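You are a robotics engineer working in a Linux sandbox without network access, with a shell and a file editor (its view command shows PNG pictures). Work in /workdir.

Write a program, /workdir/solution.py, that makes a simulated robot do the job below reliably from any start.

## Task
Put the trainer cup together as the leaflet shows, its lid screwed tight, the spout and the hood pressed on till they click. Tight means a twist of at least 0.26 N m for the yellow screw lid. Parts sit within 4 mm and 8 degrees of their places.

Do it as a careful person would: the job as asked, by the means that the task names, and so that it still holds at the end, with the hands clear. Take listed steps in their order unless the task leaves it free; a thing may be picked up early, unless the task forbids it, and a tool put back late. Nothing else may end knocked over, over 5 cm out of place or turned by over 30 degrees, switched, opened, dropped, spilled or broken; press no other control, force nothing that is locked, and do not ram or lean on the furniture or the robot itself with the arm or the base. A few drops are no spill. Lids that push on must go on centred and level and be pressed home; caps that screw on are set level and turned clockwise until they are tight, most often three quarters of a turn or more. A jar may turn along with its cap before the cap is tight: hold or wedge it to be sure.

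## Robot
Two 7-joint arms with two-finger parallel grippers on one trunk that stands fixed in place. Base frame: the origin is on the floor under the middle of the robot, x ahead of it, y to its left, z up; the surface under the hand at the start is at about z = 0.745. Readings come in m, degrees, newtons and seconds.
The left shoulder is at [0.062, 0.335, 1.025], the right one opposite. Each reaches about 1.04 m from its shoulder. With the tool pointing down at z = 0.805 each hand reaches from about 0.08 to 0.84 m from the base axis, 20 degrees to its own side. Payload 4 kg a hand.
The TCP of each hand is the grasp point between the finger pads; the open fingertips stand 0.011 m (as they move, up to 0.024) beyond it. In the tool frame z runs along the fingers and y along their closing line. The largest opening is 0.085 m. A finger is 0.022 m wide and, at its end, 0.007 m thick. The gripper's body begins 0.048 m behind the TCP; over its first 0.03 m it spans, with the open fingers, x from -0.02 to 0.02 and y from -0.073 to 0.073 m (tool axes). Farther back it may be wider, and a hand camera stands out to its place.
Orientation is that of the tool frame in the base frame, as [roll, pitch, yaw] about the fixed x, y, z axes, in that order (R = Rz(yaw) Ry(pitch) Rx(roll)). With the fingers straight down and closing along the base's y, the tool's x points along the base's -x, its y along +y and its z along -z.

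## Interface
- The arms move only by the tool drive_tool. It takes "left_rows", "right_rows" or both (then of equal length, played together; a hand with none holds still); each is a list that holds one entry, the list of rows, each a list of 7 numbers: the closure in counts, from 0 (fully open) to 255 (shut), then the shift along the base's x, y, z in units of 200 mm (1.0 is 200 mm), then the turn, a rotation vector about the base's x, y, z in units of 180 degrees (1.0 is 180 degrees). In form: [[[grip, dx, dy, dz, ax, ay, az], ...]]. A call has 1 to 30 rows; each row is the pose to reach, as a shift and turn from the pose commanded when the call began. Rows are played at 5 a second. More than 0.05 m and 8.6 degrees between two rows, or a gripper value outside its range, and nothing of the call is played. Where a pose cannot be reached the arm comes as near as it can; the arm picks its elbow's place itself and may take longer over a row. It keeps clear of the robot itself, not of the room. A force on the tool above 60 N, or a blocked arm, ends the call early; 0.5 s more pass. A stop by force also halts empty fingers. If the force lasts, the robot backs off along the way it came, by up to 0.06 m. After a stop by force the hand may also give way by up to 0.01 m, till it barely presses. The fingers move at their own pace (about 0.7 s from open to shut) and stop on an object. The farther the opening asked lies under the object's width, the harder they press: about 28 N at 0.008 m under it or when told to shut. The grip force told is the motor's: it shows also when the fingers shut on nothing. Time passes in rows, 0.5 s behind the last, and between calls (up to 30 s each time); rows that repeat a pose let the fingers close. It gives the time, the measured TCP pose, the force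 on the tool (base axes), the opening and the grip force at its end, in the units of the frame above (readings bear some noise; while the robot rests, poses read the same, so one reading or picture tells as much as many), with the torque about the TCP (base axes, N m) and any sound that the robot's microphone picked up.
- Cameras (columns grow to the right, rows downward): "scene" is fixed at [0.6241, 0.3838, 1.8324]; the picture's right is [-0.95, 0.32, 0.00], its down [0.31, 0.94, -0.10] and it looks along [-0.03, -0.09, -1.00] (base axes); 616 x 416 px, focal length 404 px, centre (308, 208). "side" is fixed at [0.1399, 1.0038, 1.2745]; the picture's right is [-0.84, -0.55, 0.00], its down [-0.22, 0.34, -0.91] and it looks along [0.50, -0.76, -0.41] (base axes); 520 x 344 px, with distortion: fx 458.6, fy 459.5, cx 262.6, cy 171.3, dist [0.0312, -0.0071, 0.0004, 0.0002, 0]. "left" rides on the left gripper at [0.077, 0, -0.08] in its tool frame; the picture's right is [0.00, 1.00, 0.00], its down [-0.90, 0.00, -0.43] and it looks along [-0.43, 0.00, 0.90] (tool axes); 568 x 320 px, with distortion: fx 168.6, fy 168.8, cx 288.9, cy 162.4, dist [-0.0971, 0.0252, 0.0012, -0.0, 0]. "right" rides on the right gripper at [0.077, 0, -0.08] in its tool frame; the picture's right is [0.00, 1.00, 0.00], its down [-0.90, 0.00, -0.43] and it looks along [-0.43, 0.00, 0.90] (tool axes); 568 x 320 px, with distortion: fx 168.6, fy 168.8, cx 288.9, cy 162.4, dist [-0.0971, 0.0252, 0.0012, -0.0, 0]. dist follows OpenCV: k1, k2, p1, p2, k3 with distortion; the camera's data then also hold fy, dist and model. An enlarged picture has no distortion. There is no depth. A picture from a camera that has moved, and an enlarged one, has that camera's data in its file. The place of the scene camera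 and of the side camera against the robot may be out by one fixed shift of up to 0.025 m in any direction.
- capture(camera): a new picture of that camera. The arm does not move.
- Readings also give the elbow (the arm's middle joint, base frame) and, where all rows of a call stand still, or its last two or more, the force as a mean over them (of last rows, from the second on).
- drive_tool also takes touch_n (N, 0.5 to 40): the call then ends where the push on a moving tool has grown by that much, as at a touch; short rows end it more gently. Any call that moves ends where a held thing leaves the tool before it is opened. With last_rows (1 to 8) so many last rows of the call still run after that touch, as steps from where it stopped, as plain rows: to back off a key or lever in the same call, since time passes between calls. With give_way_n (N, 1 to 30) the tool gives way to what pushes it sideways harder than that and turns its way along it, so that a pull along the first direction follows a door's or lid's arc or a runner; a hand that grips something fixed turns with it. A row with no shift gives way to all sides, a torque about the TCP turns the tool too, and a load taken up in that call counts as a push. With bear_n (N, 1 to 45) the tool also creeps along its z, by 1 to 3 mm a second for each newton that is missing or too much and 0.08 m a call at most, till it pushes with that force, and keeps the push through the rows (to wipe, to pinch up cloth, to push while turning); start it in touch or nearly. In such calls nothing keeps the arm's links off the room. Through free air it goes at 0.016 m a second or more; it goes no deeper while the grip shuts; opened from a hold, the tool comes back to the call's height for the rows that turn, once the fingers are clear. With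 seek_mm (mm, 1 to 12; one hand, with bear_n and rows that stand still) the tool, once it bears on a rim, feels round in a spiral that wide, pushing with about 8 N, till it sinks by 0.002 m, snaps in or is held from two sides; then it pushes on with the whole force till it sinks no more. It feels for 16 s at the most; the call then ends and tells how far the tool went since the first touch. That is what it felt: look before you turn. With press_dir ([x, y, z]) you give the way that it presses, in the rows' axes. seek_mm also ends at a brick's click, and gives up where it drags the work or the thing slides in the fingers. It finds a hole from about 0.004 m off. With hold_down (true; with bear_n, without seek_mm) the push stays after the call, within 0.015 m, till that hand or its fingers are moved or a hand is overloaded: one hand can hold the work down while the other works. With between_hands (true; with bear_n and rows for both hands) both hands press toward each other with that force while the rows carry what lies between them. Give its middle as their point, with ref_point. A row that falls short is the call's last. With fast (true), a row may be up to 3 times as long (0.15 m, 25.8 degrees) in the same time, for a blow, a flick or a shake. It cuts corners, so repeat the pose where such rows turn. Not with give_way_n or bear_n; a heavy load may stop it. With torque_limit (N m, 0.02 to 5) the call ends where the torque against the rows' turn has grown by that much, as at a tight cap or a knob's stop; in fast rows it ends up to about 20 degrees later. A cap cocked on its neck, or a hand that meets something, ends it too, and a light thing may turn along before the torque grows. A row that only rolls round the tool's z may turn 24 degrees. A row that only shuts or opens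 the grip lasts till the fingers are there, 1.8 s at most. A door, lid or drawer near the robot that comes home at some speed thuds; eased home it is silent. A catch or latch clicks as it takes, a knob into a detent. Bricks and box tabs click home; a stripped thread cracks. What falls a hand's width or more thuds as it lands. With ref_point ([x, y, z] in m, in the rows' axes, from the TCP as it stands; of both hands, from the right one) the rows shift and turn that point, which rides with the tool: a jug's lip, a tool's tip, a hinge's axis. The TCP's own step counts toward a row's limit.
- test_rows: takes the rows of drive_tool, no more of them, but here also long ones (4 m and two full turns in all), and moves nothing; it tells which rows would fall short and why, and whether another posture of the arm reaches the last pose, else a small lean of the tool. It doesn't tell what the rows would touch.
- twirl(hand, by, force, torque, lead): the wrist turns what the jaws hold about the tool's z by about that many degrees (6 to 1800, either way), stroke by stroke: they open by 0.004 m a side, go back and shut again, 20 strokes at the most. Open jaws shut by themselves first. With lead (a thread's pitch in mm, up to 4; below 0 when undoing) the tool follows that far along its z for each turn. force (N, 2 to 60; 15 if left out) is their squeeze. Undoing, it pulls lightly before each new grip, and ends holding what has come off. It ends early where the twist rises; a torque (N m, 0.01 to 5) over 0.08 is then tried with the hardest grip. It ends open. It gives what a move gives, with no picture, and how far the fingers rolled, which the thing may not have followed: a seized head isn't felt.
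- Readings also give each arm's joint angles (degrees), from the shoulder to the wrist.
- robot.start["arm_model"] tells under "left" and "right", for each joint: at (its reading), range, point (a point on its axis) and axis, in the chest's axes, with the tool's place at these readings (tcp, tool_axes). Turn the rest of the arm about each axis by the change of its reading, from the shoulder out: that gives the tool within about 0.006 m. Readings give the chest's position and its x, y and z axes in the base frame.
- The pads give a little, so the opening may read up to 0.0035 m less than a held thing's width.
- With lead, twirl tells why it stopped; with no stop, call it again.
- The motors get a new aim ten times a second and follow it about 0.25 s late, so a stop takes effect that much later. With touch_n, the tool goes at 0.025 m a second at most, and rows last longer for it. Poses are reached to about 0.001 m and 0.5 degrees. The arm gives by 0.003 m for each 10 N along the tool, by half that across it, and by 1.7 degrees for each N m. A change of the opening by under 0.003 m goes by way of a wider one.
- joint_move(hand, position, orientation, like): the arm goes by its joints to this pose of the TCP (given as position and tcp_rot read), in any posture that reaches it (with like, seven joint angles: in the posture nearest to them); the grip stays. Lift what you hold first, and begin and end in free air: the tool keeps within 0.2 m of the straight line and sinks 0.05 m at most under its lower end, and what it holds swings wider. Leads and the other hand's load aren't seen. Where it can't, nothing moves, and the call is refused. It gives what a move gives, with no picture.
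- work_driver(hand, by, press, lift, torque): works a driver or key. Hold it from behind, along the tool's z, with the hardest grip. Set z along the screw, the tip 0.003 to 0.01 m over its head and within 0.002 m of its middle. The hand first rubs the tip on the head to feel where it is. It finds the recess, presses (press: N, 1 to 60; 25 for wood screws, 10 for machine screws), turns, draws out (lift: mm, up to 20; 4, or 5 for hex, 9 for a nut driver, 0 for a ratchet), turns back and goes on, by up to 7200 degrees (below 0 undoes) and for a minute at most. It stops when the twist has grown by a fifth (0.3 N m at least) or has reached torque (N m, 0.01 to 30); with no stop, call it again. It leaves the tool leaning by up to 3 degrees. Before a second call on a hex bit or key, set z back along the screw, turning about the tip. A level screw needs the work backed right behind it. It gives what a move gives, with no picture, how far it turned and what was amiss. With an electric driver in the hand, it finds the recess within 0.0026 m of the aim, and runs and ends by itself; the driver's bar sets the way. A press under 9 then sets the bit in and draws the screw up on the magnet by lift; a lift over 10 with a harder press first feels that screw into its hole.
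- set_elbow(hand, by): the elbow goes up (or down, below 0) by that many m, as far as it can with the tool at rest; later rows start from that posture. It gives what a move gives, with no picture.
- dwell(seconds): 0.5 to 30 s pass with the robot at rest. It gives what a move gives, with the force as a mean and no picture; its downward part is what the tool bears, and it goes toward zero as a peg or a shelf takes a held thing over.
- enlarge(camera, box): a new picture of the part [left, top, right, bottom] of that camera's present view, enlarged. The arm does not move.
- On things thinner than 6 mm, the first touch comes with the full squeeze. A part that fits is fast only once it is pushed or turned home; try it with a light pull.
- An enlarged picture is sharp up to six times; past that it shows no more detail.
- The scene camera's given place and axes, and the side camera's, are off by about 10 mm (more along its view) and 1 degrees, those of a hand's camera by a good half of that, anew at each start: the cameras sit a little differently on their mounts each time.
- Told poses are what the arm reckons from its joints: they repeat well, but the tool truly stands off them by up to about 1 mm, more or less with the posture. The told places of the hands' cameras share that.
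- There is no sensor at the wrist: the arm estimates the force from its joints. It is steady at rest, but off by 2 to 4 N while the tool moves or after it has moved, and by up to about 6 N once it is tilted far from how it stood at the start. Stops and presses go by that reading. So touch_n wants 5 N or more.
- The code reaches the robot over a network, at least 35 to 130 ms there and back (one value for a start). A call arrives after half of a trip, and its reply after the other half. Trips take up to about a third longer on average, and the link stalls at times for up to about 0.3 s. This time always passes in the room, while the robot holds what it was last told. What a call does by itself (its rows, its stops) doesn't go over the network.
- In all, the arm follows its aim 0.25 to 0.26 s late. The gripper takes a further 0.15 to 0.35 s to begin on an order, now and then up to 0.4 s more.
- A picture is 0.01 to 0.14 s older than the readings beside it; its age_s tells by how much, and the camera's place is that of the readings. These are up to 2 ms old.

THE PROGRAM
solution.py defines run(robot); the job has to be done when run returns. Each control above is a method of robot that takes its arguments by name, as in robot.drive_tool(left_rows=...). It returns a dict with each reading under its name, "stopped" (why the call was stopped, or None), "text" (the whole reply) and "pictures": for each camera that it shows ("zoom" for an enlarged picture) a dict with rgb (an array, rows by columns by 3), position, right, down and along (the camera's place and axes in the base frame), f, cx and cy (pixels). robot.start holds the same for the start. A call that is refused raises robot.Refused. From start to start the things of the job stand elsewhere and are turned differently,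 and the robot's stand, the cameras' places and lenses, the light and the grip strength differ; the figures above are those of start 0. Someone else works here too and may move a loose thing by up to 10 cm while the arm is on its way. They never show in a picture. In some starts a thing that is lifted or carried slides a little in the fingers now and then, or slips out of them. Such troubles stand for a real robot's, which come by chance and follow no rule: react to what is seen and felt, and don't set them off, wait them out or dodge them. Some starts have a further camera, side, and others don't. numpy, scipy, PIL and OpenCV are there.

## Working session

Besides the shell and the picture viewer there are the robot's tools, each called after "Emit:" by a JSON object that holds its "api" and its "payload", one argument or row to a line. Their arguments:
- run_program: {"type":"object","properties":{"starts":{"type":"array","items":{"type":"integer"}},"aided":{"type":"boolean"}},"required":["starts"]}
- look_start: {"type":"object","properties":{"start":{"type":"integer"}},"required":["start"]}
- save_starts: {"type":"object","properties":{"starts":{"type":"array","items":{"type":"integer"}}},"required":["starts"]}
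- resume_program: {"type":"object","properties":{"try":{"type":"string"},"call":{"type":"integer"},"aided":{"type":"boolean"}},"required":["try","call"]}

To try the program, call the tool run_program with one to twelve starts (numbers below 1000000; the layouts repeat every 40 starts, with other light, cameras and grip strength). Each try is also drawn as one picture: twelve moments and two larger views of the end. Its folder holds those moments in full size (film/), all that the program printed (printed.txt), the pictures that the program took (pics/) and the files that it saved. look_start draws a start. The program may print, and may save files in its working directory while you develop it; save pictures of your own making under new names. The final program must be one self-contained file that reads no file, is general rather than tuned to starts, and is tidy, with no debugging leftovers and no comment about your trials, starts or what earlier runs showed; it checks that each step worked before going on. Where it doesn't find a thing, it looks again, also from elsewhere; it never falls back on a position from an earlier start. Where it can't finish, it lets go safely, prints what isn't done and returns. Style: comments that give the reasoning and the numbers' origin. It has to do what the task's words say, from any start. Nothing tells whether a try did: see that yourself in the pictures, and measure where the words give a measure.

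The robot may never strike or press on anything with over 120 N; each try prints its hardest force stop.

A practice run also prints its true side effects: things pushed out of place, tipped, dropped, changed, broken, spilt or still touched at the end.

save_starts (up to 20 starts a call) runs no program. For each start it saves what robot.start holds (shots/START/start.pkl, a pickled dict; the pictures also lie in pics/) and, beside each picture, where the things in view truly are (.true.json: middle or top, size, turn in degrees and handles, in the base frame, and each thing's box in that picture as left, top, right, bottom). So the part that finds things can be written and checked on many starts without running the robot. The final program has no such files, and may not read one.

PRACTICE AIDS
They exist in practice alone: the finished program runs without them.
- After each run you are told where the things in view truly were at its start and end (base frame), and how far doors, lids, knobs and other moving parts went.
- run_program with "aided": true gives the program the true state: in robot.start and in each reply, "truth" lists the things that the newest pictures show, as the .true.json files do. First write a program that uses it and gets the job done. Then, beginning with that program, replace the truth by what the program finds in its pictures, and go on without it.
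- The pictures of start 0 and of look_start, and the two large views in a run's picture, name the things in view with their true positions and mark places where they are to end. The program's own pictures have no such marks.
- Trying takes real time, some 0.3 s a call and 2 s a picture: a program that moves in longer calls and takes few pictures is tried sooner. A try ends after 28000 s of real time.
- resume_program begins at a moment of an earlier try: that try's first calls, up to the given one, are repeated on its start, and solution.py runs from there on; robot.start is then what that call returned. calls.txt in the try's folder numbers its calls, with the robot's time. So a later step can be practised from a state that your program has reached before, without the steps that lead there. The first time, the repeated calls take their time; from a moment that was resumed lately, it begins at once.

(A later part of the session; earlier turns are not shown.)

```bash
cd /workdir && sed -n 1,420p dev/p4_job.py
```

```text
# ---------------------------------------------------------------- the job

# Places and bearings of the left camera that take in the table from 0.39 m above it. The last
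# one looks across the front strip, and its other bearing shows up the camera's mounting error.
SURVEY = [((0.64, 0.55), 30), ((0.64, 0.32), 0), ((0.64, 0.10), -30), ((0.46, 0.06), -90)]
WIDER = [((0.70, 0.70), 45), ((0.42, 0.50), 90), ((0.72, 0.32), 0), ((0.70, -0.08), -40), ((0.40, -0.05), -90)]
# The right hand waits beyond the table's things, or stands by, nearly level, with its elbow out.
PARKED = pose((0.32, -0.35, 1.0), tool_axes(30)), [0, 5, 0, 120, 0, 60, 30]
STANDBY = pose((0.40, -0.05, 1.0), tool_axes(90, 80)), [-35, 80, -70, 125, 60, -15, 45]
# From this posture the left arm reaches the whole table with its joints far from their ends.
READY = pose((0.48, 0.40, HIGH), tool_axes(10)), [-10, 15, 0, 95, 0, 70, 0]
MATE = {RING: CUP, BASKET: CUP, STRAW: BASKET, SEAL: BASKET, LID: CUP, SPOUT: LID, HOOD: LID}
# How far short of its seat (mm) the hand may be stopped. The fingertips may meet the cup first, and
# the loose parts then drop in by themselves; a part that misses its hole stops much higher.
SHORT = {RING: 8, BASKET: 15, STRAW: 15, SEAL: 4, LID: 3.5, SPOUT: 8, HOOD: 8}
PITCH, TURNS = 4, 540               # the lid's thread: mm a turn, and degrees down to its seat
TIGHT = 0.26                        # N m, from the task
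PLAY = 14 * MM                      # how much wider than a part the fingers stand round it
# Where a fallen part is held, and its width there (x, z and width in mm): the ring by a handle.
SIDE_GRIP = {CUP: (0, 70, 58), RING: (56.3, 25, 7.5), BASKET: (0, 28, 38), STRAW: (0, 78, 11.2),
             SEAL: (0, 6.8, 47.6), LID: (0, 16, 58.6), SPOUT: (0, 7, 28.7), HOOD: (0, 17, 54)}
# From this lean a part surely drops onto its foot. It is well short of the part's tipping angle.
STEADY = {CUP: 0, RING: 0, BASKET: 0, STRAW: 0, SEAL: 75, LID: 30, SPOUT: 30, HOOD: 30}
LEAFLET = np.array([np.cos(np.radians(36)), 0, -np.sin(np.radians(36))])    # it leans back so far


def grip_pose(part, bearing, tilt=0):
    """The TCP's pose with the part's axis 8 mm inside the pads, and their end at part.tips."""
    T = part.place()
    axes = turn(-righting(T)) @ tool_axes(bearing, tilt)
    height = part.tips + 8 * MM * np.cos(np.radians(tilt)) + 6 * MM * abs(np.sin(np.radians(tilt)))
    return pose(carry(T, UP * height) - axes[:, 2] * (fingertip(part.width) - 8 * MM), axes)


def slant_of(T):
    """The tilt that the tool needs to hold a part upright, given the part's pose in the tool."""
    return np.degrees(np.arctan2(T[0, 2], -T[2, 2]))


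def best_rest(part, slant):
    """The least lean at which a part held so comes to rest, and the tool's tilt for letting it go.

    Beyond 60 degrees the hand's body nears the table, and beyond -45 its camera.
    """
    for most in (60, 75):
        if -46 < slant < most + STEADY[part] + 1:
            return 0, min(slant, most)
    rests = [(rest, slant - np.sign(slant) * rest) for rest in (LYING[part], 180)]
    return next(rest for rest in rests if rest[0] == 180 or part is not SEAL and -46 < rest[1] < 76)


def held_spread(part):
    """The pads fix a part along their closing line; across it, it may slide and swing."""
    return spread((4, 0.4, 4), (1.5 if part in (SEAL, RING) else 0.6, 6, 6 if part is RING else 0))


def hold_pose(back, handles=0):
    """The right hand `back` from its hold on the cup, midway up the gaps inside the handles."""
    axes = tool_axes(90 + handles, 80)      # 10 degrees down keeps the wrist off the table
    return pose(CUP.position() + UP * 63 * MM - axes[:, 2] * (6 * MM + back), axes)


def stack():
    return [part for part in PARTS if part is CUP or part.carrier is CUP]


def stack_top():
    return max(carry(part.place(), part.points)[:, 2].max() for part in stack())


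def askew():
    """Degrees by which the handles are off square to the bear, which lies toward the cup's -y."""
    return wrap(heading(RING.place()[:3, 0]) - heading(CUP.place()[:3, 0]), 180)


class Job:
    def __init__(self, robot):
        self.robot, self.left, self.right = robot, Arm(robot, "left"), Arm(robot, "right")
        self.left.other, self.right.other = self.right, self.left
        self.fixtures = []          # columns that are not parts: the straw's peg
        self.views = []             # the first survey
        self.first = {}             # where it showed each part
        self.site = None            # where the cup is put together
        self.watching = False       # whether the right hand is beside the cup
        self.faced = False          # whether the cup has been stood there with its bear to the right
        self.turned = 0             # degrees that the lid has been turned
        self.seated = [CUP]         # parts that have been seen in their places
        self.fast = set()           # parts that are screwed tight or have clicked

    # ------------------------------------------------------------ getting about

    def columns(self, without=None):
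        return self.fixtures + [column(carry(part.place(), piece)) for part in PARTS for piece in part.pieces
                                if part.known and part is not without and part.carrier is not self.left]

    def right_columns(self):
        """The right hand, from its fingers to its wrist, while it is low over the table."""
        sizes = [(0, 0.05, 0.03), (0.08, 0.08, 0.12), (0.16, 0.055, 0.09), (0.24, 0.05, 0.06), (0.32, 0.06, 0.08)]
        places = [carry(self.right.goal, -back * UP) for back, _, _ in sizes]
        return [[x, y, radius, z + above] for (x, y, z), (_, radius, above) in zip(places, sizes) if self.watching]

    def travel(self, target, rest=2):
        """Empty, the left hand keeps above any loose part, seen or not."""
        floor = TABLE + (RIM if self.left.load() else 0.10)
        self.left.travel(target, self.columns() + self.right_columns(), floor, rest)

    def rise(self):
        left = self.left
        left.aim(left.pose)
        left.drive(moved(left.goal, UP * 0.02), step=0.01)
        left.drive(left.overhead(left.goal))

    def withdraw(self):
        """Takes the left hand straight up and away, and its arm into its best posture."""
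        self.rise()
        self.left.swing(*READY)

    def swoop(self, T, then):
        """Comes down to a tilted pose from above, as only a move by the joints sets the elbow's place."""
        left, swivel = self.left, self.left.swivel_for(T, then)
        if swivel is None:
            raise Trouble("the left arm cannot get there")
        self.rise()
        left.swing(left.overhead(T), left.posture(left.overhead(T), swivel))
        left.move(T, step=0.03, rest=3)

    def park_right(self):
        if self.watching:
            self.right.travel(STANDBY[0], self.columns(), TABLE, rest=0)
            self.watching = False
            self.right.swing(*PARKED)

    def watch(self):
        """Brings the right camera to where it sees the whole cup from the side."""
        if not self.watching:
            self.right.swing(*STANDBY)
            self.watching = True
        target = hold_pose(0.10)
        if distance(target[:3, 3], self.right.position()) > 0.01:
            self.right.set_fingers(CUP.radius * 2 + 10 * MM, wait=False)
            self.right.travel(target, self.columns(), TABLE, rest=3)

    def over_cup(self, bearing, rest=2):
        self.travel(pose([*CUP.position()[:2], stack_top() + 0.045], tool_axes(bearing)), rest)

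    # ------------------------------------------------------------ finding things

    def overlook(self, place, bearing, height=0.39):
        axes = tool_axes(bearing, 8)
        # Farther out stands the leaflet, and farther to the right the other hand.
        lens = np.clip(place[0], 0.33, 0.72), max(place[1], -0.13), TABLE + height
        self.travel(pose(lens - axes @ self.left.mount[:3, 3], axes), rest=3)

    def survey(self, places):
        views = []
        for (x, y), bearing in places:
            self.overlook((x, y), bearing)
            views += [self.left.look(), self.left.look(np.array([x - 0.03, y, TABLE]), 0.22)]
        return views

    def calibrate(self, sightings):
        """Parts on a table of known height, seen from several sides, tell how the camera sits."""
        parts = dict.fromkeys(part for _, part in sightings)
        for part in parts:
            ground(part, 0 if part is CUP else TRAY / 2)
        unknown = {part: spread((15, 15, 0.3)) if part is CUP else table_spread(part) for part in parts}
        return fit(sightings, {self.left.camera: spread(5, 0.5), **unknown})

    def explore(self):
        self.right.swing(*PARKED)
        self.left.swing(*READY)
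        self.views = self.survey(SURVEY)
        self.left.camera.balance(self.views)
        found = [part for part in PARTS if part is not STRAW and locate(part, self.views, guesses(part, self.views))]
        if len(found) < 3:
            raise Trouble("the parts are not on the table")
        self.calibrate([sighting for part in found for sighting in in_sight(self.views, part)])
        self.first = {part: part.position() for part in found if part is not CUP}
        for part in PARTS:
            if not part.known and not locate(part, self.views, guesses(part, self.views)):
                self.search(part)
        self.fixtures = [[*STRAW.position()[:2], 4 * MM, TABLE + 0.04]]

    def search(self, part):
        """Looks for a part near its last place, on the cup, and then over the whole table."""
        x, y = part.position()[:2]
        nearby = [((x + 0.12, y + 0.03), 15), ((x + 0.06, y - 0.08), -45)]
        last, part.lost = part.place(), True
        self.park_right()
        self.left.set_fingers(OPEN, wait=False)
        for places in [nearby] * part.known + [WIDER, SURVEY]:
            views = self.survey(places)
            poses = guesses(part, views, any_way=True)
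            for _ in range(2):
                if part.lost and locate(part, views, poses, any_way=True):
                    poses = [T for T in poses if distance(T[:3, 3], part.position()) > 0.03]
                    self.examine(part, part.middle())
            if part.lost and places is nearby and part is not CUP and self.site is not None:
                self.examine(part, self.seat(part) + UP * part.height / 2, self.perches(part, last))
            if not part.lost:
                return self.withdraw()
        part.put(last)
        raise Trouble(f"the {part.name} is nowhere to be seen")

    def perches(self, part, last):
        """Poses in which a part may have dropped onto the cup: into its seat, or cocked above it."""
        seated = pose(self.seat(part), turn(righting(last)) @ last[:3, :3])
        lift, tilts = (0.047, (6, 15)) if part is STRAW else (0.008, (12, 30))      # the straw on the basket's floor
        return [seated] + [moved(seated, UP * lift, turn(UP * side) @ (tilt, 0, 0), carry(seated, UP * min(part.tips, 0.05)))
                           for tilt in tilts for side in range(0, 360, 60)]

    def examine(self, part, middle, perches=()):
        """Enlarged, slanting views from four sides tell just how a lost part lies, if it is there."""
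        views = []
        for aside in ((0.06, -0.22, 0), (0.18, 0, 0), (0.06, 0.22, 0), (-0.07, 0.03, 0)):
            self.overlook(middle + aside, 0, 0.32)
            views.append(self.left.look(middle, part.size + 0.04))
        poses = perches or [T for T in guesses(part, views, any_way=True) if distance(T[:3, 3], middle) < part.size + 0.05]
        part.lost = locate(part, views, poses, any_way=True, carrier=CUP if perches else None) < 0.5

    def close_up(self, part):
        return self.left.look(part.middle(), part.size + 8 * MM)

    def measure(self, part, reaches=(8, 4, 2, 1)):
        """A close look at a part that stands free. False if it is not where it was."""
        before, loose = part.pose, part.carrier is None
        if loose and part is not STRAW:
            ground(part, TRAY / 2)
        if fit([(self.close_up(part), part)], {part: table_spread(part) if loose else spread(3, 5)}, reaches)[0] < 0.5:
            part.pose = before
            return False
        if loose:
            ground(part, 0, TRAY)
        return True

    def glance(self, around):
        """A wide look for things near a place that someone has moved. Returns the view."""
        view = self.left.look()
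        for part in PARTS:
            if part.carrier is None and part is not STRAW and not part.lost and distance(part.position(), around) < 0.25:
                before = part.pose
                poses = [T for T in guesses(part, [view]) if distance(T[:3, 3], before[:3, 3]) < 0.15]
                if locate(part, [view], poses) and distance(part.position(), before[:3, 3]) < 0.012:
                    part.pose = before
        return view

    # ------------------------------------------------------------ picking up

    def rims(self, view, around):
        """Columns along the trays' rims near a place: where the wood ends at something pale."""
        grid = level_grid(around[:2] - 0.06, around[:2] + 0.06, 2 * MM, TABLE + RIM * 0.7)
        coloured = np.any([view.mask(part) for part in PARTS if part is not STRAW], 0)
        pale = ~view.wood() & ~grown(coloured, 3) & view.lit()
        pale = cv2.morphologyEx(np.uint8(view.at(pale, grid) > 0.5), cv2.MORPH_OPEN, np.ones((3, 3)))
        wood = cv2.morphologyEx(np.uint8(view.at(view.wood(), grid) > 0.5), cv2.MORPH_OPEN, np.ones((3, 3)))
        return [[x, y, 1.5 * MM, TABLE + RIM] for x, y, _ in grid[(pale > 0) & grown(wood, 3)][::2]]

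    def plan_grip(self, part, extra=(), blocked=()):
        """The grip with the most room round the hand, tilted only as far as reach and room demand; or None."""
        columns = self.columns(without=part)[len(self.fixtures) * (part is STRAW):] + list(extra)
        if part is RING:
            columns += [column(carry(part.place(), piece)) for piece in part.pieces[1:]]
        columns = [c for c in columns if distance(c, part.position()) < 0.25]
        cup = [column(carry(p.place(), piece)) for p in stack() if p is not part for piece in p.pieces]
        behind = np.array([max(part.position()[0] + 0.035, 0.65), 0, TABLE])    # the leaflet may begin here
        points, outward = hand_points(part.width + PLAY), heading(part.position() - self.left.shoulder)
        best = (-np.inf, None)
        for tilt, aside in product(range(-30, 51, 10), range(-150, 151, 10)):
            grip = grip_pose(part, outward + aside, tilt)
            hand = carry(grip, points)
            if room(hand, cup, 1) > -2 * MM and self.left.reaches(grip, moved(grip, UP * 0.09)):
                free = min(room(hand, columns, 0.012), ((behind - hand[points[:, 2] < -0.045]) @ LEAFLET).min())
                failed = sum(abs(wrap(outward + aside - bearing, 180)) < 35 for bearing in blocked)
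                score = free / MM - max(0.2 * tilt, -0.5 * tilt) - 0.02 * abs(aside) - 5 * (abs(aside) > 120) - 15 * failed
                best = max(best, (score, grip), key=lambda choice: choice[0])
        return best[1]

    def pick(self, part):
        left, blocked = self.left, []
        for _ in range(8):
            self.stand_up(part)
            grip = self.plan_grip(part)
            crowded = room(carry(grip, hand_points(OPEN)), self.right_columns(), 1) < 0.04
            if part.carrier is None and (crowded or distance(self.right.reading("elbow"), grip[:3, 3]) < 0.3):
                self.park_right()
            left.set_fingers(part.width + PLAY, wait=False)
            self.travel(moved(grip, UP * 0.09))
            before = part.position()
            view = self.glance(before)
            left.aim(left.pose)
            if part is RING and not self.cup_ready():
                raise Trouble("the cup has left its place")
            if distance(part.position(), before) > 0.02:
                continue
            if not self.measure(part):
                part.lost = True
                continue
            grip = self.plan_grip(part, self.rims(view, part.position()) if part.tips < RIM else [], blocked)
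            if grip is None:
                continue
            if abs(wrap(bearing_of(grip) - left.bearing)) > 25:
                self.travel(moved(grip, UP * 0.09), rest=0)
            left.move(moved(grip, UP * 0.07), moved(grip, UP * (part.height - part.tips + 8 * MM)), step=0.03)
            if left.drive(grip, step=5 * MM, rest=2, touch_n=6):
                blocked.append(bearing_of(grip))
            elif self.close_on(part):
                return
            left.move(moved(left.goal, UP * 0.06), step=0.025)
        raise Trouble(f"the {part.name} could not be picked up")

    def close_on(self, part):
        """A last look, since the part may have been moved; then the fingers shut and lift it."""
        left = self.left
        if not self.measure(part, (6, 3, 1.5, 1)):
            return False
        wanted = grip_pose(part, bearing_of(left.pose), slant_of(inverse(left.pose) @ part.place()))
        error = wanted[:3, 3] - left.position()
        if np.linalg.norm(error) > 8 * MM:
            return False
        if np.linalg.norm(error) > 1.2 * MM:
            left.drive(moved(left.goal, error), step=5 * MM, rest=1, touch_n=6)
        if not left.grasp(part.width):
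            left.set_fingers(part.width + PLAY)
            return False
        part.put(part.place(), left)
        part.pose = moved(part.pose, (0, -carry(part.pose, part.pivot)[1], 0))      # the pads centre it
        left.move(moved(left.goal, UP * (0.05 if part is STRAW else 0.02)), step=0.012)
        return True

    # ------------------------------------------------------------ putting down

    def upright(self, part, foot, bearing):
        """The left hand's pose, with that bearing, that stands the held part upright on `foot`."""
        T = moved(self.left.pose, vector=righting(part.place()))
        T = moved(T, vector=UP * (bearing - bearing_of(T)))
        return moved(T, foot - carry(T, part.pose[:3, 3]))

    def choose_bearing(self, part, foot):
        """The fingers should close about along y, which the camera at the side judges worst."""
        bearings = np.arange(-165, 150, 15)
        if part is RING:    # its handles go along x, square to the bear
            level = moved(self.left.pose, vector=righting(part.place()))
            bearing = bearing_of(level) - heading(level[:3, :3] @ part.pose[:3, 0])
            bearings = wrap(bearing + np.array([0, 180]) + 10) - 10
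        poses = [self.upright(part, foot, bearing) for bearing in bearings]
        cost = [20 * self.left.strain(T) + abs(wrap(bearing, 180)) + abs(bearing) / 6 for bearing, T in zip(bearings, poses)]
        return bearings[np.argmin(cost)]

    def release(self, part, carrier=None):
        self.left.set_fingers(self.left.width + PLAY)
        part.put(part.place(), carrier)

    def bare_wood(self, low, high):
        """A grid on the table, and how far the bare wood reaches round each of its points."""
        grid = level_grid(low, high, 4 * MM, TABLE)
        votes = np.sum([view.at(view.wood() - 0.45 * view.lit(), grid) for view in self.views], 0)
        wood = cv2.morphologyEx(np.uint8(votes > 0.5), cv2.MORPH_CLOSE, np.ones((3, 3)))
        return grid, cv2.distanceTransform(np.pad(wood, 1), cv2.DIST_L2, 5)[1:-1, 1:-1] * 4 * MM

    def choose_spot(self, part):
        """The hand's pose that rests the held part on bare wood, where it is easy to take again."""
        left, columns = self.left, self.columns()
        if self.site is not None:       # the cup's site and the right hand's way to it stay free
            columns += [[self.site[0], self.site[1] - back, 0.06, TABLE + 0.01] for back in np.arange(0, 0.5, 0.05)]
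        tilt = best_rest(part, slant_of(part.pose))[1]
        points = np.vstack([hand_points(left.width + PLAY), carry(part.pose, part.points[::3])])
        grid, bare = (values[::7, ::7] for values in self.bare_wood((0.1, -0.25), (0.7, 0.9)))
        choices = []
        for (spot, wood), bearing in product(zip(grid[bare > 0.03], bare[bare > 0.03]), range(-120, 121, 20)):
            if 0.3 < distance(spot, left.shoulder) < 0.56:
                T = pose(axes=tool_axes(bearing, tilt))
                T = moved(T, spot - carry(T @ part.pose, UP * part.height / 2))
                T = moved(T, UP * (TABLE - carry(T, points)[:, 2].min()))
                free = room(np.vstack([carry(T, points), carry(T @ pose(-0.05 * UP), points)]), columns, 0.03)
                if free > 0.005 and carry(T, points)[:, 0].max() < 0.68:
                    choices.append((3 * free + room(spot[None], columns, 0.1) + min(wood, 0.08)
                                    - 0.1 * distance(spot, part.position()), T))
        for _, T in sorted(choices, key=lambda choice: -choice[0]):
            if left.swivel_for(moved(T, UP * 0.024), T) is not None:
                return T
        raise Trouble(f"there is no free place for the {part.name}")

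    def set_down(self, part):
        """Puts the held part down on a free spot, as nearly upright as its hold allows."""
        left, T = self.left, self.choose_spot(part)
        self.swoop(moved(T, UP * 0.024), T)
        left.drive(moved(T, -UP * MM), step=4 * MM, rest=1, touch_n=6)
        self.release(part)
        left.move(left.goal @ pose(-0.05 * UP), step=0.015)
        self.withdraw()

    # ------------------------------------------------------------ righting a fallen part

    def plan_side_grip(self, part, failed):
        """The TCP's pose in a fallen part's frame: with room, and turning it as far up as can be."""
        x, z, width = np.multiply(SIDE_GRIP[part], MM)
        columns = [c for c in self.columns(without=part) if distance(c, part.position()) < 0.4]
        points, shut, floor = hand_points(width + PLAY), hand_points(width), part.lowest() + 0.5 * MM
        rolls, sides = ((90, -90), (x, -x)) if part is RING else (range(0, 360, 10), (0,))
        # Where on the pads it is held (mm along the tool's x, and from their end): flat things near a corner.
        holds = [(0, 8), (0, 4)] + [(8, 3), (-8, 3)] * (part in (SEAL, SPOUT))
        # From nearer to the ring's axis, the inner finger would meet the handle's own bend.
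        slants, choices = [slant for slant in range(-135, 181, 15) if part is not RING or 60 <= abs(slant) <= 135], []
        for side, roll, slant, (across, depth) in product(sides, rolls, slants, holds):
            axes = tool_axes(roll, slant)
            grip = pose((side, 0, z) - axes @ (across * MM, 0, fingertip(width) - depth * MM), axes)
            T = part.place() @ grip
            if T[2, 2] < -0.6 and abs(T[2, 1]) < 0.4 and carry(T, shut)[:, 2].min() > floor:
                free = room(np.vstack([carry(T, points), carry(T @ pose(-0.09 * UP), points)]), columns, 0.008)
                rest, tilt = best_rest(part, slant)
                again = sum(np.linalg.norm(turn_vector(T[:3, :3] @ other[:3, :3].T)) < 20 for other in failed)
                awkward = (abs(tilt) + 180 - lean(T)) / 20 + 0.3 * max(tilt - 60, 0) + 20 * abs(T[2, 1])
                if free > 0:
                    choices.append((free / MM + depth / 2 - rest / 5 - awkward - 12 * again, grip))
        for _, grip in sorted(choices, key=lambda choice: -choice[0]):
            T = part.place() @ grip
            if self.left.swivel_for(T @ pose(-0.09 * UP), T) is not None:
                return grip
        raise Trouble(f"there is no room to take the {part.name}")
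```

```bash
cd /workdir && sed -n 420,820p dev/p4_job.py
```

```text
        raise Trouble(f"there is no room to take the {part.name}")

    def turn_over(self, part, failed):
        """Takes a part from its side and puts it down further up. It has to be found again then."""
        left, width = self.left, SIDE_GRIP[part][2] * MM
        grip = self.plan_side_grip(part, failed)
        left.set_fingers(width + PLAY, wait=False)
        self.swoop(part.place() @ grip @ pose(-0.09 * UP), part.place() @ grip)
        part.lost = True
        if fit([(self.close_up(part), part)], {part: spread((6, 6, 0), (0, 0, 3))})[0] < 0.4:
            return self.withdraw()
        left.aim(left.pose)
        left.move(part.place() @ grip @ pose(-0.06 * UP), step=0.02)
        left.drive(part.place() @ grip, step=5 * MM, rest=2, touch_n=6)
        if left.grasp(width):
            part.put(part.place(), left)
            return self.set_down(part)
        failed.append(part.place() @ grip)
        left.set_fingers(width + PLAY)
        left.move(left.goal @ pose(-0.05 * UP), step=0.02)
        self.withdraw()

    def stand_up(self, part):
        """Finds a part that is lost, and rights it or moves it till it can be taken from above."""
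        failed = []
        for _ in range(7):
            if part.lost:
                self.search(part)
            if not part.fallen() and self.plan_grip(part) is not None:
                return
            self.park_right()
            if part is RING and RING.carrier is None and distance(RING.middle(), CUP.position()) < 0.1:
                self.faced = False          # the bare cup is the easier one to take away
                self.pick(CUP)
                self.set_down(CUP)
                RING.lost = True
            else:
                self.turn_over(part, failed)
        raise Trouble(f"the {part.name} could not be stood up")

    # ------------------------------------------------------------ the cup

    def choose_site(self):
        """Bare wood near the robot, with room for the right hand to come in from the right."""
        grid, free = self.bare_wood((0.10, -0.05), (0.65, 0.50))
        for x, y, radius, _ in self.columns(without=CUP):
            free = np.minimum(free, np.hypot(grid[..., 0] - x, np.minimum(grid[..., 1] - y, 0)) - radius)
        x, y = grid[..., 0], grid[..., 1]
        score = np.minimum(free, 0.12) - 0.1 * np.abs(y - 0.21)
        score[(x < 0.275) | (x > 0.48) | (y < 0.15) | (y > 0.28)] = -1      # where both arms work well
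        best = np.unravel_index(score.argmax(), score.shape)
        if free[best] < 0.045:
            raise Trouble("there is no free place for the cup")
        return grid[best]

    def cup_ready(self):
        """A cup that has left its site is stood back as long as it is bare."""
        return self.faced and (RING in self.seated or distance(CUP.position(), self.site) < 0.03)

    def place_cup(self):
        """Stands the cup on its site, sets both cameras by it, and turns its bear to the right."""
        left, right = self.left, self.right
        if CUP.carrier is left or CUP.lost or self.site is None or distance(CUP.position(), self.site) > 0.03:
            if CUP.carrier is not left:
                self.pick(CUP)
            self.site = self.choose_site()
            bearing = self.choose_bearing(CUP, self.site)
            self.travel(self.upright(CUP, self.site + UP * 0.024, bearing))
            left.drive(self.upright(CUP, self.site - UP * 0.015, bearing), step=4 * MM, touch_n=6)
            self.release(CUP)
        CUP.put(pose([*CUP.position()[:2], TABLE]))
        unmoved = [part for part, place in self.first.items() if not part.lost and distance(part.position(), place) < 0.01]
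        sightings = [sighting for part in unmoved for sighting in in_sight(self.views, part)]
        for bearing in (-100, 80):
            self.over_cup(bearing, rest=3)
            sightings.append((left.look(CUP.middle(), 0.07), CUP))
        if fit(sightings[-1:], {CUP: table_spread(CUP)})[0] < 0.5 or min(self.calibrate(sightings)[-2:]) < 0.5:
            CUP.lost = True
            raise Trouble("the cup is not where it was put")
        CUP.put(pose([*CUP.position()[:2], TABLE]))
        self.watch()
        right.camera.balance([right.look(CUP.position(), 0.06)])
        if fit([(right.look(CUP.middle(), 0.075), CUP)], {right.camera: spread(5, 0.5)}, (12, 6, 3, 1.5, 1))[0] < 0.5:
            raise Trouble("the right camera does not see the cup")
        self.face_bear()
        self.faced = True

    def bear_angle(self):
        """Degrees from the cup's -y side to the bear on its label, or None if that is not in view."""
        view = self.right.look(CUP.middle(), 0.07)
        if fit([(view, CUP)], {CUP: spread((2, 1, 0))})[0] < 0.4:
            raise Trouble("the cup is not where it was")
        # The bear is 60 degrees wide and 22 to 54 mm up; it fills 0.3 of this patch.
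        angle, height = np.meshgrid(np.radians(np.arange(-60, 61)), np.arange(20, 56) * MM)
        surface = np.dstack([CUP.radius * np.sin(angle), -CUP.radius * np.cos(angle), height]) + CUP.position()
        brown = view.at(view.chroma()[..., 0] > 0.3, surface) > 0.5
        if brown.mean() < 0.02:
            return None
        middle = np.degrees(angle[brown].mean())
        return middle + np.sign(middle) * 100 * max(0.26 - brown.mean(), 0)     # part may be round the side

    def spin(self, part, bearing, angle):
        """Takes the cup or the ring where it stands, and turns it."""
        left, grip = self.left, grip_pose(part, bearing)
        left.set_fingers(part.width + PLAY, wait=False)
        if left.pose[2, 3] > grip[2, 3] + 0.01:
            self.over_cup(bearing, rest=0)
            if left.drive(grip, step=5 * MM, rest=1, touch_n=6):
                raise Trouble(f"the left hand cannot get round the {part.name}")
        else:
            left.roll(bearing - left.bearing)
        left.grasp(part.width)
        left.roll(angle)
        left.set_fingers(part.width + PLAY)
        part.put(moved(part.place(), vector=UP * angle), part.carrier)

    def face_bear(self):
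        """Turns the bear to the right camera, so that the right hand can get between the handles."""
        for _ in range(7):
            angle = self.bear_angle()
            if angle is not None and abs(angle) < 4:
                return
            angle = 150 if angle is None else angle
            self.spin(CUP, angle / 2 - 10, -angle)
        raise Trouble("the cup's bear label was not found")

    def read_cup_turn(self):
        """False if the bear is too far round the side to be read well."""
        angle, ring = self.bear_angle(), RING.place()
        if angle is not None:
            CUP.put(pose(CUP.position(), turn(UP * angle)))
        if LID not in self.fast:        # only tightening the lid turns the ring along unseen
            RING.put(ring, RING.carrier)
        return angle is not None and abs(angle) < 15

    def find_cup(self):
        """Finds the cup again, with all that is on it, by the colour of its topmost part."""
        top, ringed, before = [part for part in self.seated if part is not STRAW][-1], RING in self.seated, CUP.pose
        x, y = CUP.position()[:2]
        grid = level_grid((x - 0.15, y - 0.15), (x + 0.15, y + 0.15), 2 * MM, carry(top.place(), top.pivot)[2])
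        for place in (((x + 0.14, y + 0.03), 0), ((x + 0.08, y + 0.12), 60)):
            view = self.survey([place])[0]
            patch = view.at(view.mask(top), grid) > 0.5
            if patch.sum() < 30:
                continue
            centre = np.append(np.median(grid[patch], 0)[:2], TABLE)
            view, fits = self.left.look(centre + UP * 0.07, 0.10), []
            yaws = sorted(range(-75, 91, 15), key=abs) if ringed else [0]
            for guess in [before] + [pose(centre, turn(UP * yaw) @ before[:3, :3]) for yaw in yaws]:
                CUP.put(guess)
                shares = fit(in_sight([view], top) + in_sight([view], RING) * ringed or [(view, CUP)],
                             {CUP: spread((15, 15, 0), (0, 0, 8))}, (20, 12, 6, 3, 1.5))
                fits.append((np.mean(shares), CUP.pose))
                if min(shares) > 0.7:
                    break
            share, CUP.pose = max(fits, key=lambda choice: choice[0])
            if share > 0.5:
                return True
        CUP.pose = before
        return False

    # ------------------------------------------------------------ joining a part to the cup

    def compare(self, part, limits):
        """Fits the part and the cup in both cameras at once, so that the cameras' errors cancel."""
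        cameras = [self.left.camera, self.right.camera]
        before = {body: body.pose for body in (*cameras, CUP, part)}
        foot = part.position()
        low, high = TABLE + 0.045, max(foot[2] + min(part.height, 0.06), stack_top()) + 0.01
        views = [self.right.look(np.append(foot[:2], (low + high) / 2), max((high - low) / 2, 0.045)),
                 self.left.look((part.middle() * 2 + CUP.middle()) / 3, max(part.radius + 0.025, 0.055))]
        sightings = [(view, p) for p in [part] + [p for p in stack() if p not in (part, STRAW)] for view in views]
        unknown = {part: limits, CUP: spread((3, 3, 0), (0, 0, 0 if part is RING else 3)),
                   **{camera: spread(0.4, 0.15) for camera in cameras}}
        side, above, cup = refit(sightings, unknown, part)
        seen = side > 0.5 and above > 0.3 and cup > 0.4
        for body in cameras if seen else before:
            body.pose = before[body]
        return seen

    def seat_height(self, part):
        return part.seat + (PITCH * MM * max(TURNS - self.turned, 0) / 360 if part is LID else 0)

    def seat(self, part):
        """Where the part's foot comes to rest when it is put on."""
        return np.append(MATE[part].position()[:2], TABLE + self.seat_height(part))

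    def offer(self, part, nudge):
        """Lines the held part up above its seat and lowers it. True if it went all the way."""
        left = self.left
        lift = UP * (stack_top() + 0.008 - self.seat(part)[2] - (0.048 if part is RING else 0))
        bearing = self.choose_bearing(part, self.seat(part))
        # It comes in higher at first, as it may have slid down in the fingers.
        self.travel(self.upright(part, self.seat(part) + lift + UP * 0.012, bearing), rest=3)
        self.watch()
        if part is RING and not self.read_cup_turn():
            self.faced = False
            raise Trouble("the cup has turned")
        for look in range(5):
            if not self.compare(part, held_spread(part)):
                raise Trouble(f"the {part.name} or the cup is not where it should be")
            left.aim(left.pose)
            if part is RING:
                bearing -= askew()
            off, tilt = distance(part.position(), self.seat(part) + nudge), lean(part.place())
            left.move(self.upright(part, self.seat(part) + lift + nudge, bearing), step=0.01, rest=2)
            if look and off < 2 * MM and tilt < 2:
                break
        home = self.upright(part, self.seat(part) + nudge, bearing)
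        left.clicked = False
        left.drive(moved(home, -UP * 4 * MM), step=5 * MM, touch_n=6)
        if not left.holds():
            raise Trouble(f"the {part.name} has left the fingers")
        down = left.pose[2, 3] - home[2, 3] < SHORT[part] * MM
        return self.press(part, down) if part in (SPOUT, HOOD) else down

    def press(self, part, down):
        """Presses a part that is down on its seat harder and harder, till it clicks."""
        left = self.left
        for force in (12, 20, 28):
            if down and not left.clicked:
                left.drive(left.goal, rest=4, bear_n=force)
        if left.clicked:
            self.fast.add(part)
        left.drive(left.pose)
        return left.clicked

    def sits(self, part):
        """Whether the part, let go, is in its place: well within the task's 4 mm and 8 degrees."""
        self.over_cup(self.left.bearing)
        self.watch()
        if part in (RING, LID):
            self.read_cup_turn()
        tilt = 0.5 if part is STRAW else 2.5     # only the straw's top shows, and its collar lies flat
        seen = self.compare(part, spread((2, 1.2, 3), (tilt, tilt, 6 if part is RING else 0)))
        miss, slack = part.position() - self.seat(part), 1.6 if part in self.fast else 1
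        good = (seen and np.hypot(*miss[:2]) < 3 * MM * slack and abs(miss[2]) < 2.5 * MM * slack
                and lean(part.place()) < 4 * slack and (part is not RING or abs(askew()) < 5))
        if good and part not in self.seated:
            self.seated.append(part)
        return good

    def join(self, part):
        if part.lost:
            self.stand_up(part)
        if part.carrier is CUP and self.sits(part):
            return
        if part in self.fast:       # pulling at it would lift the whole cup
            raise Trouble(f"the {part.name} has clicked, but is not seen in its place")
        if not self.cup_ready():
            self.place_cup()
        if part.carrier is not self.left:
            self.pick(part)
        # Further tries are shifted along y, which the cameras judge worst.
        if not any(self.offer(part, np.array([0, nudge * MM, 0])) for nudge in (0, 1.2, -1.2, 2.4, -2.4)):
            raise Trouble(f"the {part.name} does not go on")
        self.release(part, CUP)
        if part in self.fast:
            part.put(pose(self.seat(part)), CUP)
        if not self.sits(part):
            raise Trouble(f"the {part.name} does not sit right")

    # ------------------------------------------------------------ screwing the lid on

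    def let_cup_go(self):
        if self.right.closure == 255:
            self.right.set_fingers(CUP.radius * 2 + 10 * MM)
            self.right.move(moved(self.right.goal, -0.10 * self.right.goal[:3, 2]), step=0.02, rest=2)

    def hold_cup(self):
        right, handles = self.right, wrap(heading(RING.place()[:3, 0]), 180)
        right.move(hold_pose(0.10, handles), hold_pose(0.04, handles), step=0.02)
        if right.drive(hold_pose(0, handles), step=5 * MM, rest=1, touch_n=8):
            right.move(hold_pose(0.10, handles), step=0.02)
            raise Trouble("the right hand cannot get round the cup")
        right.set_fingers(0)
        if abs(right.reading("opening") - 2 * CUP.radius) > 3.5 * MM:
            raise Trouble("the right hand has not got hold of the cup")

    def run_down(self):
        """Spins the lid down its thread, to 15 degrees before the seat."""
        left = self.left
        while self.turned < TURNS - 20:
            reply = left.call("twirl", hand="left", by=TURNS - 15 - self.turned, force=20, torque=TIGHT, lead=PITCH)
            self.turned += reply["fingers rolled"]
            left.aim(left.pose)
            left.bearing = left.unwound(left.pose)
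            if reply["fingers rolled"] < 5:
                raise Trouble("the lid has jammed on its thread")
        if left.bearing < -60:
            left.roll(-left.bearing)

    def twist(self):
        """The torque on the left hand, with some offset. One reading is 0.15 N m off, so it takes five."""
        return np.mean([self.left.call("dwell", seconds=0.5)["left_torque"][2] for _ in range(5)])

    def tighten(self):
        """Turns on in steps that add 0.2 N m at most, to twice the twist asked or till a grip slips.

        A weak grip lets the cup slip not far above TIGHT, so the hand also presses it on the table.
        """
        left = self.left
        left.set_fingers(0)
        slack, twists = [self.twist()], [0] * 8
        while left.bearing > -150:
            left.move(moved(left.goal, vector=-5 * UP), bear_n=3.5)
            self.turned += 5
            if self.turned < TURNS:
                slack.append(self.twist())
                continue
            twists.append(self.twist() - np.mean(slack))
            if np.mean(twists[-2:]) > 2 * TIGHT or np.mean(twists[-8:]) > 1.2 * TIGHT:
                return True
        return np.mean(twists[-8:]) > TIGHT - 0.05      # the offset is known no better

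    def screw(self):
        left = self.left
        if LID not in self.fast:
            if abs(askew()) > 5:        # something has knocked the handles round
                self.spin(RING, wrap(heading(RING.place()[:3, 0]), 180), -askew())
                if not self.sits(RING):
                    raise Trouble("the handles are not square to the bear")
            bearing = heading(CUP.position() - left.shoulder) + BENDS[2]    # the wrist's longest way clockwise
            self.over_cup(bearing, rest=0)
            self.watch()
            self.read_cup_turn()
            if not self.compare(LID, spread((1, 1, 2))):
                raise Trouble("the cup is not where it was")
            self.hold_cup()
            left.set_fingers(LID.width + PLAY, wait=False)
            if left.drive(grip_pose(LID, bearing), step=5 * MM, rest=1, touch_n=6):
                raise Trouble("the left hand cannot get round the lid")
            self.run_down()
            if self.tighten():
                self.fast.add(LID)
            LID.pose = pose([*LID.pose[:2, 3], LID.seat])
            left.set_fingers(LID.width + PLAY)
            self.let_cup_go()
            self.withdraw()
        if LID not in self.fast:
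            raise Trouble("the lid does not get tight")
        if not self.sits(LID):
            raise Trouble("the lid is tight but not down on its seat")

    # ------------------------------------------------------------ the order of work

    def recover(self, let_go):
        """After a mishap: gets both hands clear, and looks where the cup is now."""
        left, part = self.left, self.left.load()
        left.aim(left.pose)
        self.right.aim(self.right.pose)
        if part and not left.holds():           # it has slipped out
            part.put(pose([*part.position()[:2], TABLE], part.place()[:3, :3]))
            part.lost = True
        elif part in self.fast:
            self.release(part, CUP)
        elif not part and left.reading("opening") > left.asked() + 3 * MM:
            left.set_fingers(left.reading("opening") + PLAY)
        self.let_cup_go()
        self.withdraw()
        self.park_right()
        if left.load() and (let_go or part.lost or part is RING and not self.cup_ready()):
            self.set_down(part)
        if self.faced and not left.load():
            self.find_cup()

    def steps(self):
        yield "finding the parts", self.explore
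        yield "standing the cup", self.place_cup
        for part in PARTS[1:]:
            yield f"putting on the {part.name}", lambda part=part: self.join(part)
            if part is LID:
                yield "tightening the lid", self.screw

    def work(self):
        """Takes each step, up to five times. Returns the names of the steps that are not done."""
        steps = list(self.steps())
        for index, (name, step) in enumerate(steps):
            for attempt in range(5):
                try:
                    if attempt:     # a first mishap is no reason to give up a good grip
                        self.recover(let_go=attempt > 1)
                    step()
                    break
                except (Trouble, self.robot.Refused) as trouble:
                    print(f"While {name}: {trouble}.")
            else:
                return [name for name, _ in steps[index:]]
        return []


def run(robot):
    job = Job(robot)
    left_over = job.work()
    try:
        job.recover(let_go=True) if left_over else job.withdraw()
        job.park_right()
    except (Trouble, robot.Refused) as trouble:
        print("Clearing the hands:", trouble)
    print("Not done: " + ", ".join(left_over) if left_over else "The trainer cup is together.")
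```

```bash
cd /workdir && cat dev/trace.py && cat dev/drop.py && cat dev/ev.sh dev/sum.sh && ls runs | tail -30
```

```text
# ================================================================ DEV TRACE (not in the final file)
import pickle as _pk, time as _tm, traceback as _tb, os as _os
_N={'cup':'blue trainer cup','handle ring':'orange handle ring','fruit basket':'green fruit basket','straw':'white inner straw','seal ring':'pink seal ring','screw lid':'yellow screw lid','spout':'teal spout','hood':'purple hood'}
_T={}; _S={'clock':0,'n':0,'depth':0,'fits':0}; _LOG=open('trace.txt','w'); _FITS=[]
np.set_printoptions(precision=1,suppress=True,linewidth=220)
def _log(*a): print('%6.1f #%-3d'%(_S['clock'],_S['n']),' '*_S['depth'],*a,file=_LOG,flush=True)
def _nm(x):
    if isinstance(x,Part): return x.name
    if isinstance(x,np.ndarray): return str((x[:3,3]*1000).round())+' b%.0f'%bearing_of(x)+' t%.0f'%(180-lean(x)) if x.shape==(4,4) else str(x*1000)
    return repr(x)[:40]
class _Robot:
    def __init__(s,r): s._r=r; s.start=r.start; s.Refused=r.Refused
    def __getattr__(s,k):
        def f(**kw):
            try: r=getattr(s._r,k)(**kw)
            except s._r.Refused as e: _log('REFUSED',k,e); raise
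            _S['n']+=1; _S['clock']=r.get('clock',_S['clock'])
            for t in r.get('truth') or []: _T[t['name']]=dict(t,n=_S['n'])
            notes=[l[:150] for l in r['text'].split('\n') if not l.startswith(('clock','left_','right_','chest','left joints allow','right joints allow','taken','stopped'))]
            if k=='dwell': _S.setdefault('tq',[]).append((r['left_torque'][2],r['right_torque'][2]))
            if k=='dwell' and len(_S['tq'])==5: _log('tq',(np.mean(_S['tq'],0)*100).round(),(np.std(_S['tq'],0)*100).round()); _S['tq']=[]
            if k!='enlarge' and k!='dwell':
                h='left' if 'left_rows' in kw or kw.get('hand')=='left' else 'right'
                _log('.',k[:5],h[0],len(kw.get(h+'_rows',[[]])[0]),{a:b for a,b in kw.items() if a in('touch_n','bear_n','torque_limit')} or '',np.array(r[h+'_position'])*1000,'o%.1f g%.0f'%(r[h+'_opening']*1000,r[h+'_gripper_force']),'F',np.array(r[h+'_ft_force']),'q',np.array(r[h+'_joint angles']).round().astype(int),('el %s'%(np.array(r['right_elbow'])*100).round() if h=='right' else ''),(r['stopped'] or '')[:90],notes or '')
            return r
        return f
def _err(p):
    t=_T.get(_N[p.name])
    if t is None or t['n']<_S['n']-5: return ''
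    return 'err%s tilt %.1f/%s'%((p.middle()-t['centre'])*1000,lean(p.place()),t['tilt'])+(' yaw %.1f/%s'%(heading(p.place()[:3,0]),t['yaw']) if p in (RING,CUP) else '')
def _overlay(view,parts):
    im=np.clip(view.rgb,0,255).astype('u1').copy()
    for part in parts:
        p,uv,n=view.outline(part); o,seen=view.edges(part,uv,n,4)
        for q,a,s in zip(uv,o,seen):
            cv2.circle(im,tuple(map(int,q*8)),8,(0,255,0) if s and abs(a)<1.2 else (255,255,0) if s and abs(a)<2.5 else (255,0,0),-1,cv2.LINE_AA,3)
    return im
_fit=fit
def fit(sightings,unknown,reaches=(8,4,2,1)):
    if _S.get('quiet'): return _fit(sightings,unknown,reaches)
    return _report(sightings,unknown,_fit(sightings,unknown,reaches))
def _report(sightings,unknown,shares,note=''):
    _S['fits']+=1
    views=list(dict.fromkeys(v for v,_ in sightings))
    _log('FIT',_S['fits'],' '.join('%s%.2f'%(p.name.split()[-1][:2],s) for (v,p),s in zip(sightings,shares))+note)
    for b in unknown:
        if isinstance(b,Camera): _log('     cam',b.pose[:3,3]*1000,turn_vector(b.pose[:3,:3])*10)
        else: _log('     ',b.name,b.position()*1000,'lean %.1f'%lean(b.place()),_err(b),('held %s %s'%(carry(b.pose,b.pivot)*1000,np.degrees(b.pose[:2,2])) if isinstance(b.carrier,Arm) else ''))
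    _os.makedirs('fits',exist_ok=True)
    cv2.imwrite('fits/%03d.jpg'%_S['fits'],np.hstack([cv2.copyMakeBorder(i,0,330-i.shape[0],0,0,0) for i in [_overlay(v,[p for w,p in sightings if w is v]) for v in views]])[...,::-1])
    return shares
_refit=refit
def refit(sightings,unknown,part):
    _S['quiet']=True; t0=_tm.time()
    try: r=_refit(sightings,unknown,part)
    finally: _S['quiet']=False
    _report(sightings,unknown,r,' %.1fs'%(_tm.time()-t0)); return r
_locate=locate
def locate(part,views,*a,**k):
    _S['quiet']=True
    try: r=_locate(part,views,*a,**k)
    finally: _S['quiet']=False
    _log('locate',part.name,'%.2f'%r,part.position()*1000,'lean %.0f'%lean(part.place()),_err(part),(_T.get(_N[part.name]) or {}).get('centre') if k.get('any_way') else ''); return r
_View=View.__init__
def _vi(s,picture,camera,fingers):
    _View(s,picture,camera,fingers)
    _FITS.append(dict(n=_S['n'],zoom=picture,mount=camera.pose,cast=camera.cast,fingers=fingers,truth=dict(_T),parts={p.name:p.place() for p in PARTS}))
View.__init__=_vi
def _wrap(name):
    f=getattr(Job,name)
    def g(s,*a,**k):
        _log('>',name,*[_nm(x) for x in a if not isinstance(x,(list,View))]); _S['depth']+=1
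        try:
            r=f(s,*a,**k)
        except Exception as e:
            _S['depth']-=1; _log('! ',name,repr(e)[:200]); raise
        _S['depth']-=1
        if r is not None and not isinstance(r,(list,View)): _log('<',name,_nm(r))
        return r
    setattr(Job,name,g)
for _k in ('explore','search','pick','plan_grip','close_on','stand_up','swoop','choose_site','bear_angle','offer','press','sits','join','screw','twist','park_right','recover','tighten','place_cup','face_bear','withdraw','find_cup','examine','turn_over','set_down','plan_side_grip','choose_spot'):
    if hasattr(Job,_k): _wrap(_k)
_run=run
def run(robot):
    t0=_tm.time()
    try: _run(_Robot(robot))
    except Exception: _log(_tb.format_exc()); print(_tb.format_exc()[-160:])
    _pk.dump(_FITS,open('views.pkl','wb')); print('real %.0f cpu %.0f'%(_tm.time()-t0,_tm.process_time()))


# ================================================================ DEV ONLY: forced drops, to practise the recovery
_START=int(_os.getcwd().split('start')[-1]); _rng=np.random.default_rng(_START+@SEED@)
_PENDING=set(@PARTS@); _NEAR=@NEAR@
_travel0=Arm.travel; _play0=Arm.play
def _travel1(s,*a,**k):
    p=s.load()
    if p and p.name in _PENDING: _PENDING.discard(p.name); _S['armed']=p
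    return _travel0(s,*a,**k)
def _play1(s,poses,**o):
    p=_S.pop('armed',None)
    if p:
        d=np.array([distance(T[:3,3],poses[-1][:3,3]) for T in poses])
        if _rng.random()<_NEAR: k=int(np.argmax(d<_rng.uniform(.0,.06)))-2
        else: k=int(_rng.integers(0,len(poses)-2))
        _S['drop']=[max(k,0),p,s.width]
    return _play0(s,poses,**o)
Arm.travel=_travel1; Arm.play=_play1
_get0=_Robot.__getattr__
def _get1(s,k):
    f=_get0(s,k)
    def g(**kw):
        if k=='drive_tool' and _S.get('drop'):
            rows=kw['left_rows'][0]; n,p,w=_S['drop']
            if n>=len(rows): _S['drop'][0]-=len(rows); return f(**kw)
            _S['drop']=None; shut=rows[0][0]; wide=int(255*(1-(w+.006)/OPEN))
            r=f(left_rows=[[[wide if i>=n else shut,*row[1:]] for i,row in enumerate(rows[:n+3])]])
            r=f(left_rows=[[[wide,0,0,0,0,0,0]]*5+[[shut,0,0,0,0,0,0]]*2])
            _log('FORCED DROP',p.name,np.array(r['left_position'])*1000); r['stopped']='stopped (forced drop of %s)'%p.name
            return r
        return f(**kw)
    return g
_Robot.__getattr__=_get1
#!/bin/bash
# events only
grep -E "FORCED|! |turn_over|plan_side_grip \[|choose_spot \[|> join|> search|< examine|locate.*\] *$|REFUSED|< close_on|< sits|find_cup [TF]" /workdir/runs/$1/trace.txt | grep -v -E "! +(join|pick|offer|turn_over|place_cup|recover|stand) " | sed -e 's/  */ /g' -e 's/\[ /[/g' | cut -c1-${W:-150}
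#!/bin/bash
# condensed trace: sum.sh RUN [from-regex]
grep -v -e "cam \[" -e " tq " -e "twist" -e "< plan_grip" -e "> plan_grip" /workdir/runs/$1/trace.txt | awk "/${2:-.}/{p=1} p" | sed -e 's/  */ /g' -e 's/\[ /[/g' | cut -c1-${W:-170}
034_start114
035_start115
035_start116
035_start117
035_start118
035_start119
035_start120
036_start1
037_start121
038_start121
039_start122
039_start123
039_start124
039_start125
039_start126
039_start127
040_start122
040_start123
040_start124
040_start125
040_start126
040_start127
041_start128
041_start129
041_start130
041_start131
041_start132
041_start133
041_start134
041_start135
```

```bash
cd /workdir && W=170 dev/ev.sh 041_start128 | head -60
```

```text
 41.9 #20 < close_on False
 55.1 #31 < close_on True
 59.7 #33 FORCED DROP cup [605.9 276.3 881. ]
 64.5 #36 > search cup
 71.7 #42 locate cup 0.74 [618.5 305.6 745.3] lean 1 err[1.1 2.4 0.3] tilt 0.7/0 yaw 7.4/-119.0 [0.618, 0.303, 0.799]
 84.3 #50 locate cup 0.71 [620.2 305.2 747.4] lean 1 err[2.6 2.2 2.4] tilt 0.5/0 yaw -33.4/-119.0 [0.618, 0.303, 0.799]
 100.3 #61 < close_on True
 107.2 #65 > search cup
 114.2 #71 locate cup 0.81 [594.5 264.8 745.4] lean 1 err[0.9 2.3 0.4] tilt 0.7/0 yaw 5.2/-121.0 [0.594, 0.262, 0.799]
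 127.1 #79 locate cup 0.73 [596. 263.5 747.1] lean 0 err[1.9 1.8 2.1] tilt 0.4/0 yaw -1.5/-121.0 [0.594, 0.262, 0.799]
 143.3 #90 < close_on True
 205.7 #119 > join handle ring
 216.3 #127 < close_on True
 221.1 #129 FORCED DROP handle ring [434.2 341.8 835.4]
 238.1 #138 < find_cup True
 238.1 #138 > join handle ring
 238.1 #138 > search handle ring
 245.0 #144 locate handle ring 0.96 [466. 380. 745.8] lean 1 err[0.7 1.4 1. ] tilt 1.0/0 yaw 20.7/-160.0 [0.465, 0.379, 0.773]
 259.6 #152 locate handle ring 0.92 [466. 380.7 746.5] lean 0 err[1. 1.7 1.6] tilt 0.0/0 yaw 20.7/-160.0 [0.465, 0.379, 0.773]
 275.8 #163 < close_on True
 300.5 #179 < sits np.True_
 300.5 #179 > join fruit basket
 312.4 #187 < close_on True
 318.8 #189 FORCED DROP fruit basket [474.6 452. 846.7]
 334.9 #198 < find_cup True
 334.9 #198 > join fruit basket
 334.9 #198 > search fruit basket
 342.9 #204 locate fruit basket 0.89 [504.3 448.2 764.6] lean 85 err[0.2 1.6 0.3] tilt 85.2/85 [0.519, 0.419, 0.767]
 357.0 #212 locate fruit basket 0.88 [504.7 448.3 765.5] lean 85 err[0.5 1.6 1.2] tilt 85.0/85 [0.519, 0.419, 0.767]
 363.2 #215 > turn_over fruit basket
 363.2 #215 < plan_side_grip [2. 13. 36.] b-100 t60
 378.7 #223 < choose_spot [433. 547. 782.] b-80 t60
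 407.0 #233 > search fruit basket
 413.6 #239 locate fruit basket 0.80 [436.8 537.1 745.2] lean 1 err[0.6 0.9 -0.3] tilt 0.6/0 [0.436, 0.536, 0.777]
 427.3 #247 locate fruit basket 0.86 [436.3 537.3 745.7] lean 0 err[0.3 1.3 0.2] tilt 0.1/0 [0.436, 0.536, 0.777]
 445.0 #258 < close_on True
 472.1 #272 < sits True
 472.1 #272 > join straw
 484.9 #281 < close_on True
 493.7 #283 FORCED DROP straw [402.2 215.1 1013.3]
 512.6 #292 < find_cup True
 512.6 #292 > join straw
 512.6 #292 > search straw
 520.4 #298 locate straw 0.84 [433.5 312.9 746.7] lean 0 err[0.6 1.2 2.2] tilt 0.3/0 [0.433, 0.312, 0.809]
 538.9 #306 locate straw 0.84 [433.8 313.6 746.3] lean 0 err[0.5 1.5 1.8] tilt 0.3/0 [0.433, 0.312, 0.809]
 560.0 #317 < close_on True
 587.6 #331 < sits True
 587.6 #331 > join seal ring
 598.5 #339 < close_on True
 606.0 #341 FORCED DROP seal ring [449. 186. 902.9]
 623.0 #350 < find_cup True
 623.0 #350 > join seal ring
 623.0 #350 > search seal ring
 629.7 #356 locate seal ring 0.93 [512.7 203.8 758.8] lean 176 err[0.1 1.6 1.9] tilt 175.7/180 [0.513, 0.202, 0.751]
 643.3 #364 locate seal ring 0.84 [513.8 203.7 758.5] lean 180 err[0.8 1.7 1.5] tilt 179.6/180 [0.513, 0.202, 0.751]
 649.7 #367 > turn_over seal ring
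 649.7 #367 < plan_side_grip [3. -7. -12.] b110 t135
 666.1 #375 < choose_spot [592. 383. 772.] b-60 t60
 698.5 #385 > search seal ring
 705.1 #391 locate seal ring 0.95 [591.8 390.4 760.9] lean 170 err[-1.1 1.8 4. ] tilt 170.0/0 [0.592, 0.389, 0.751]
```

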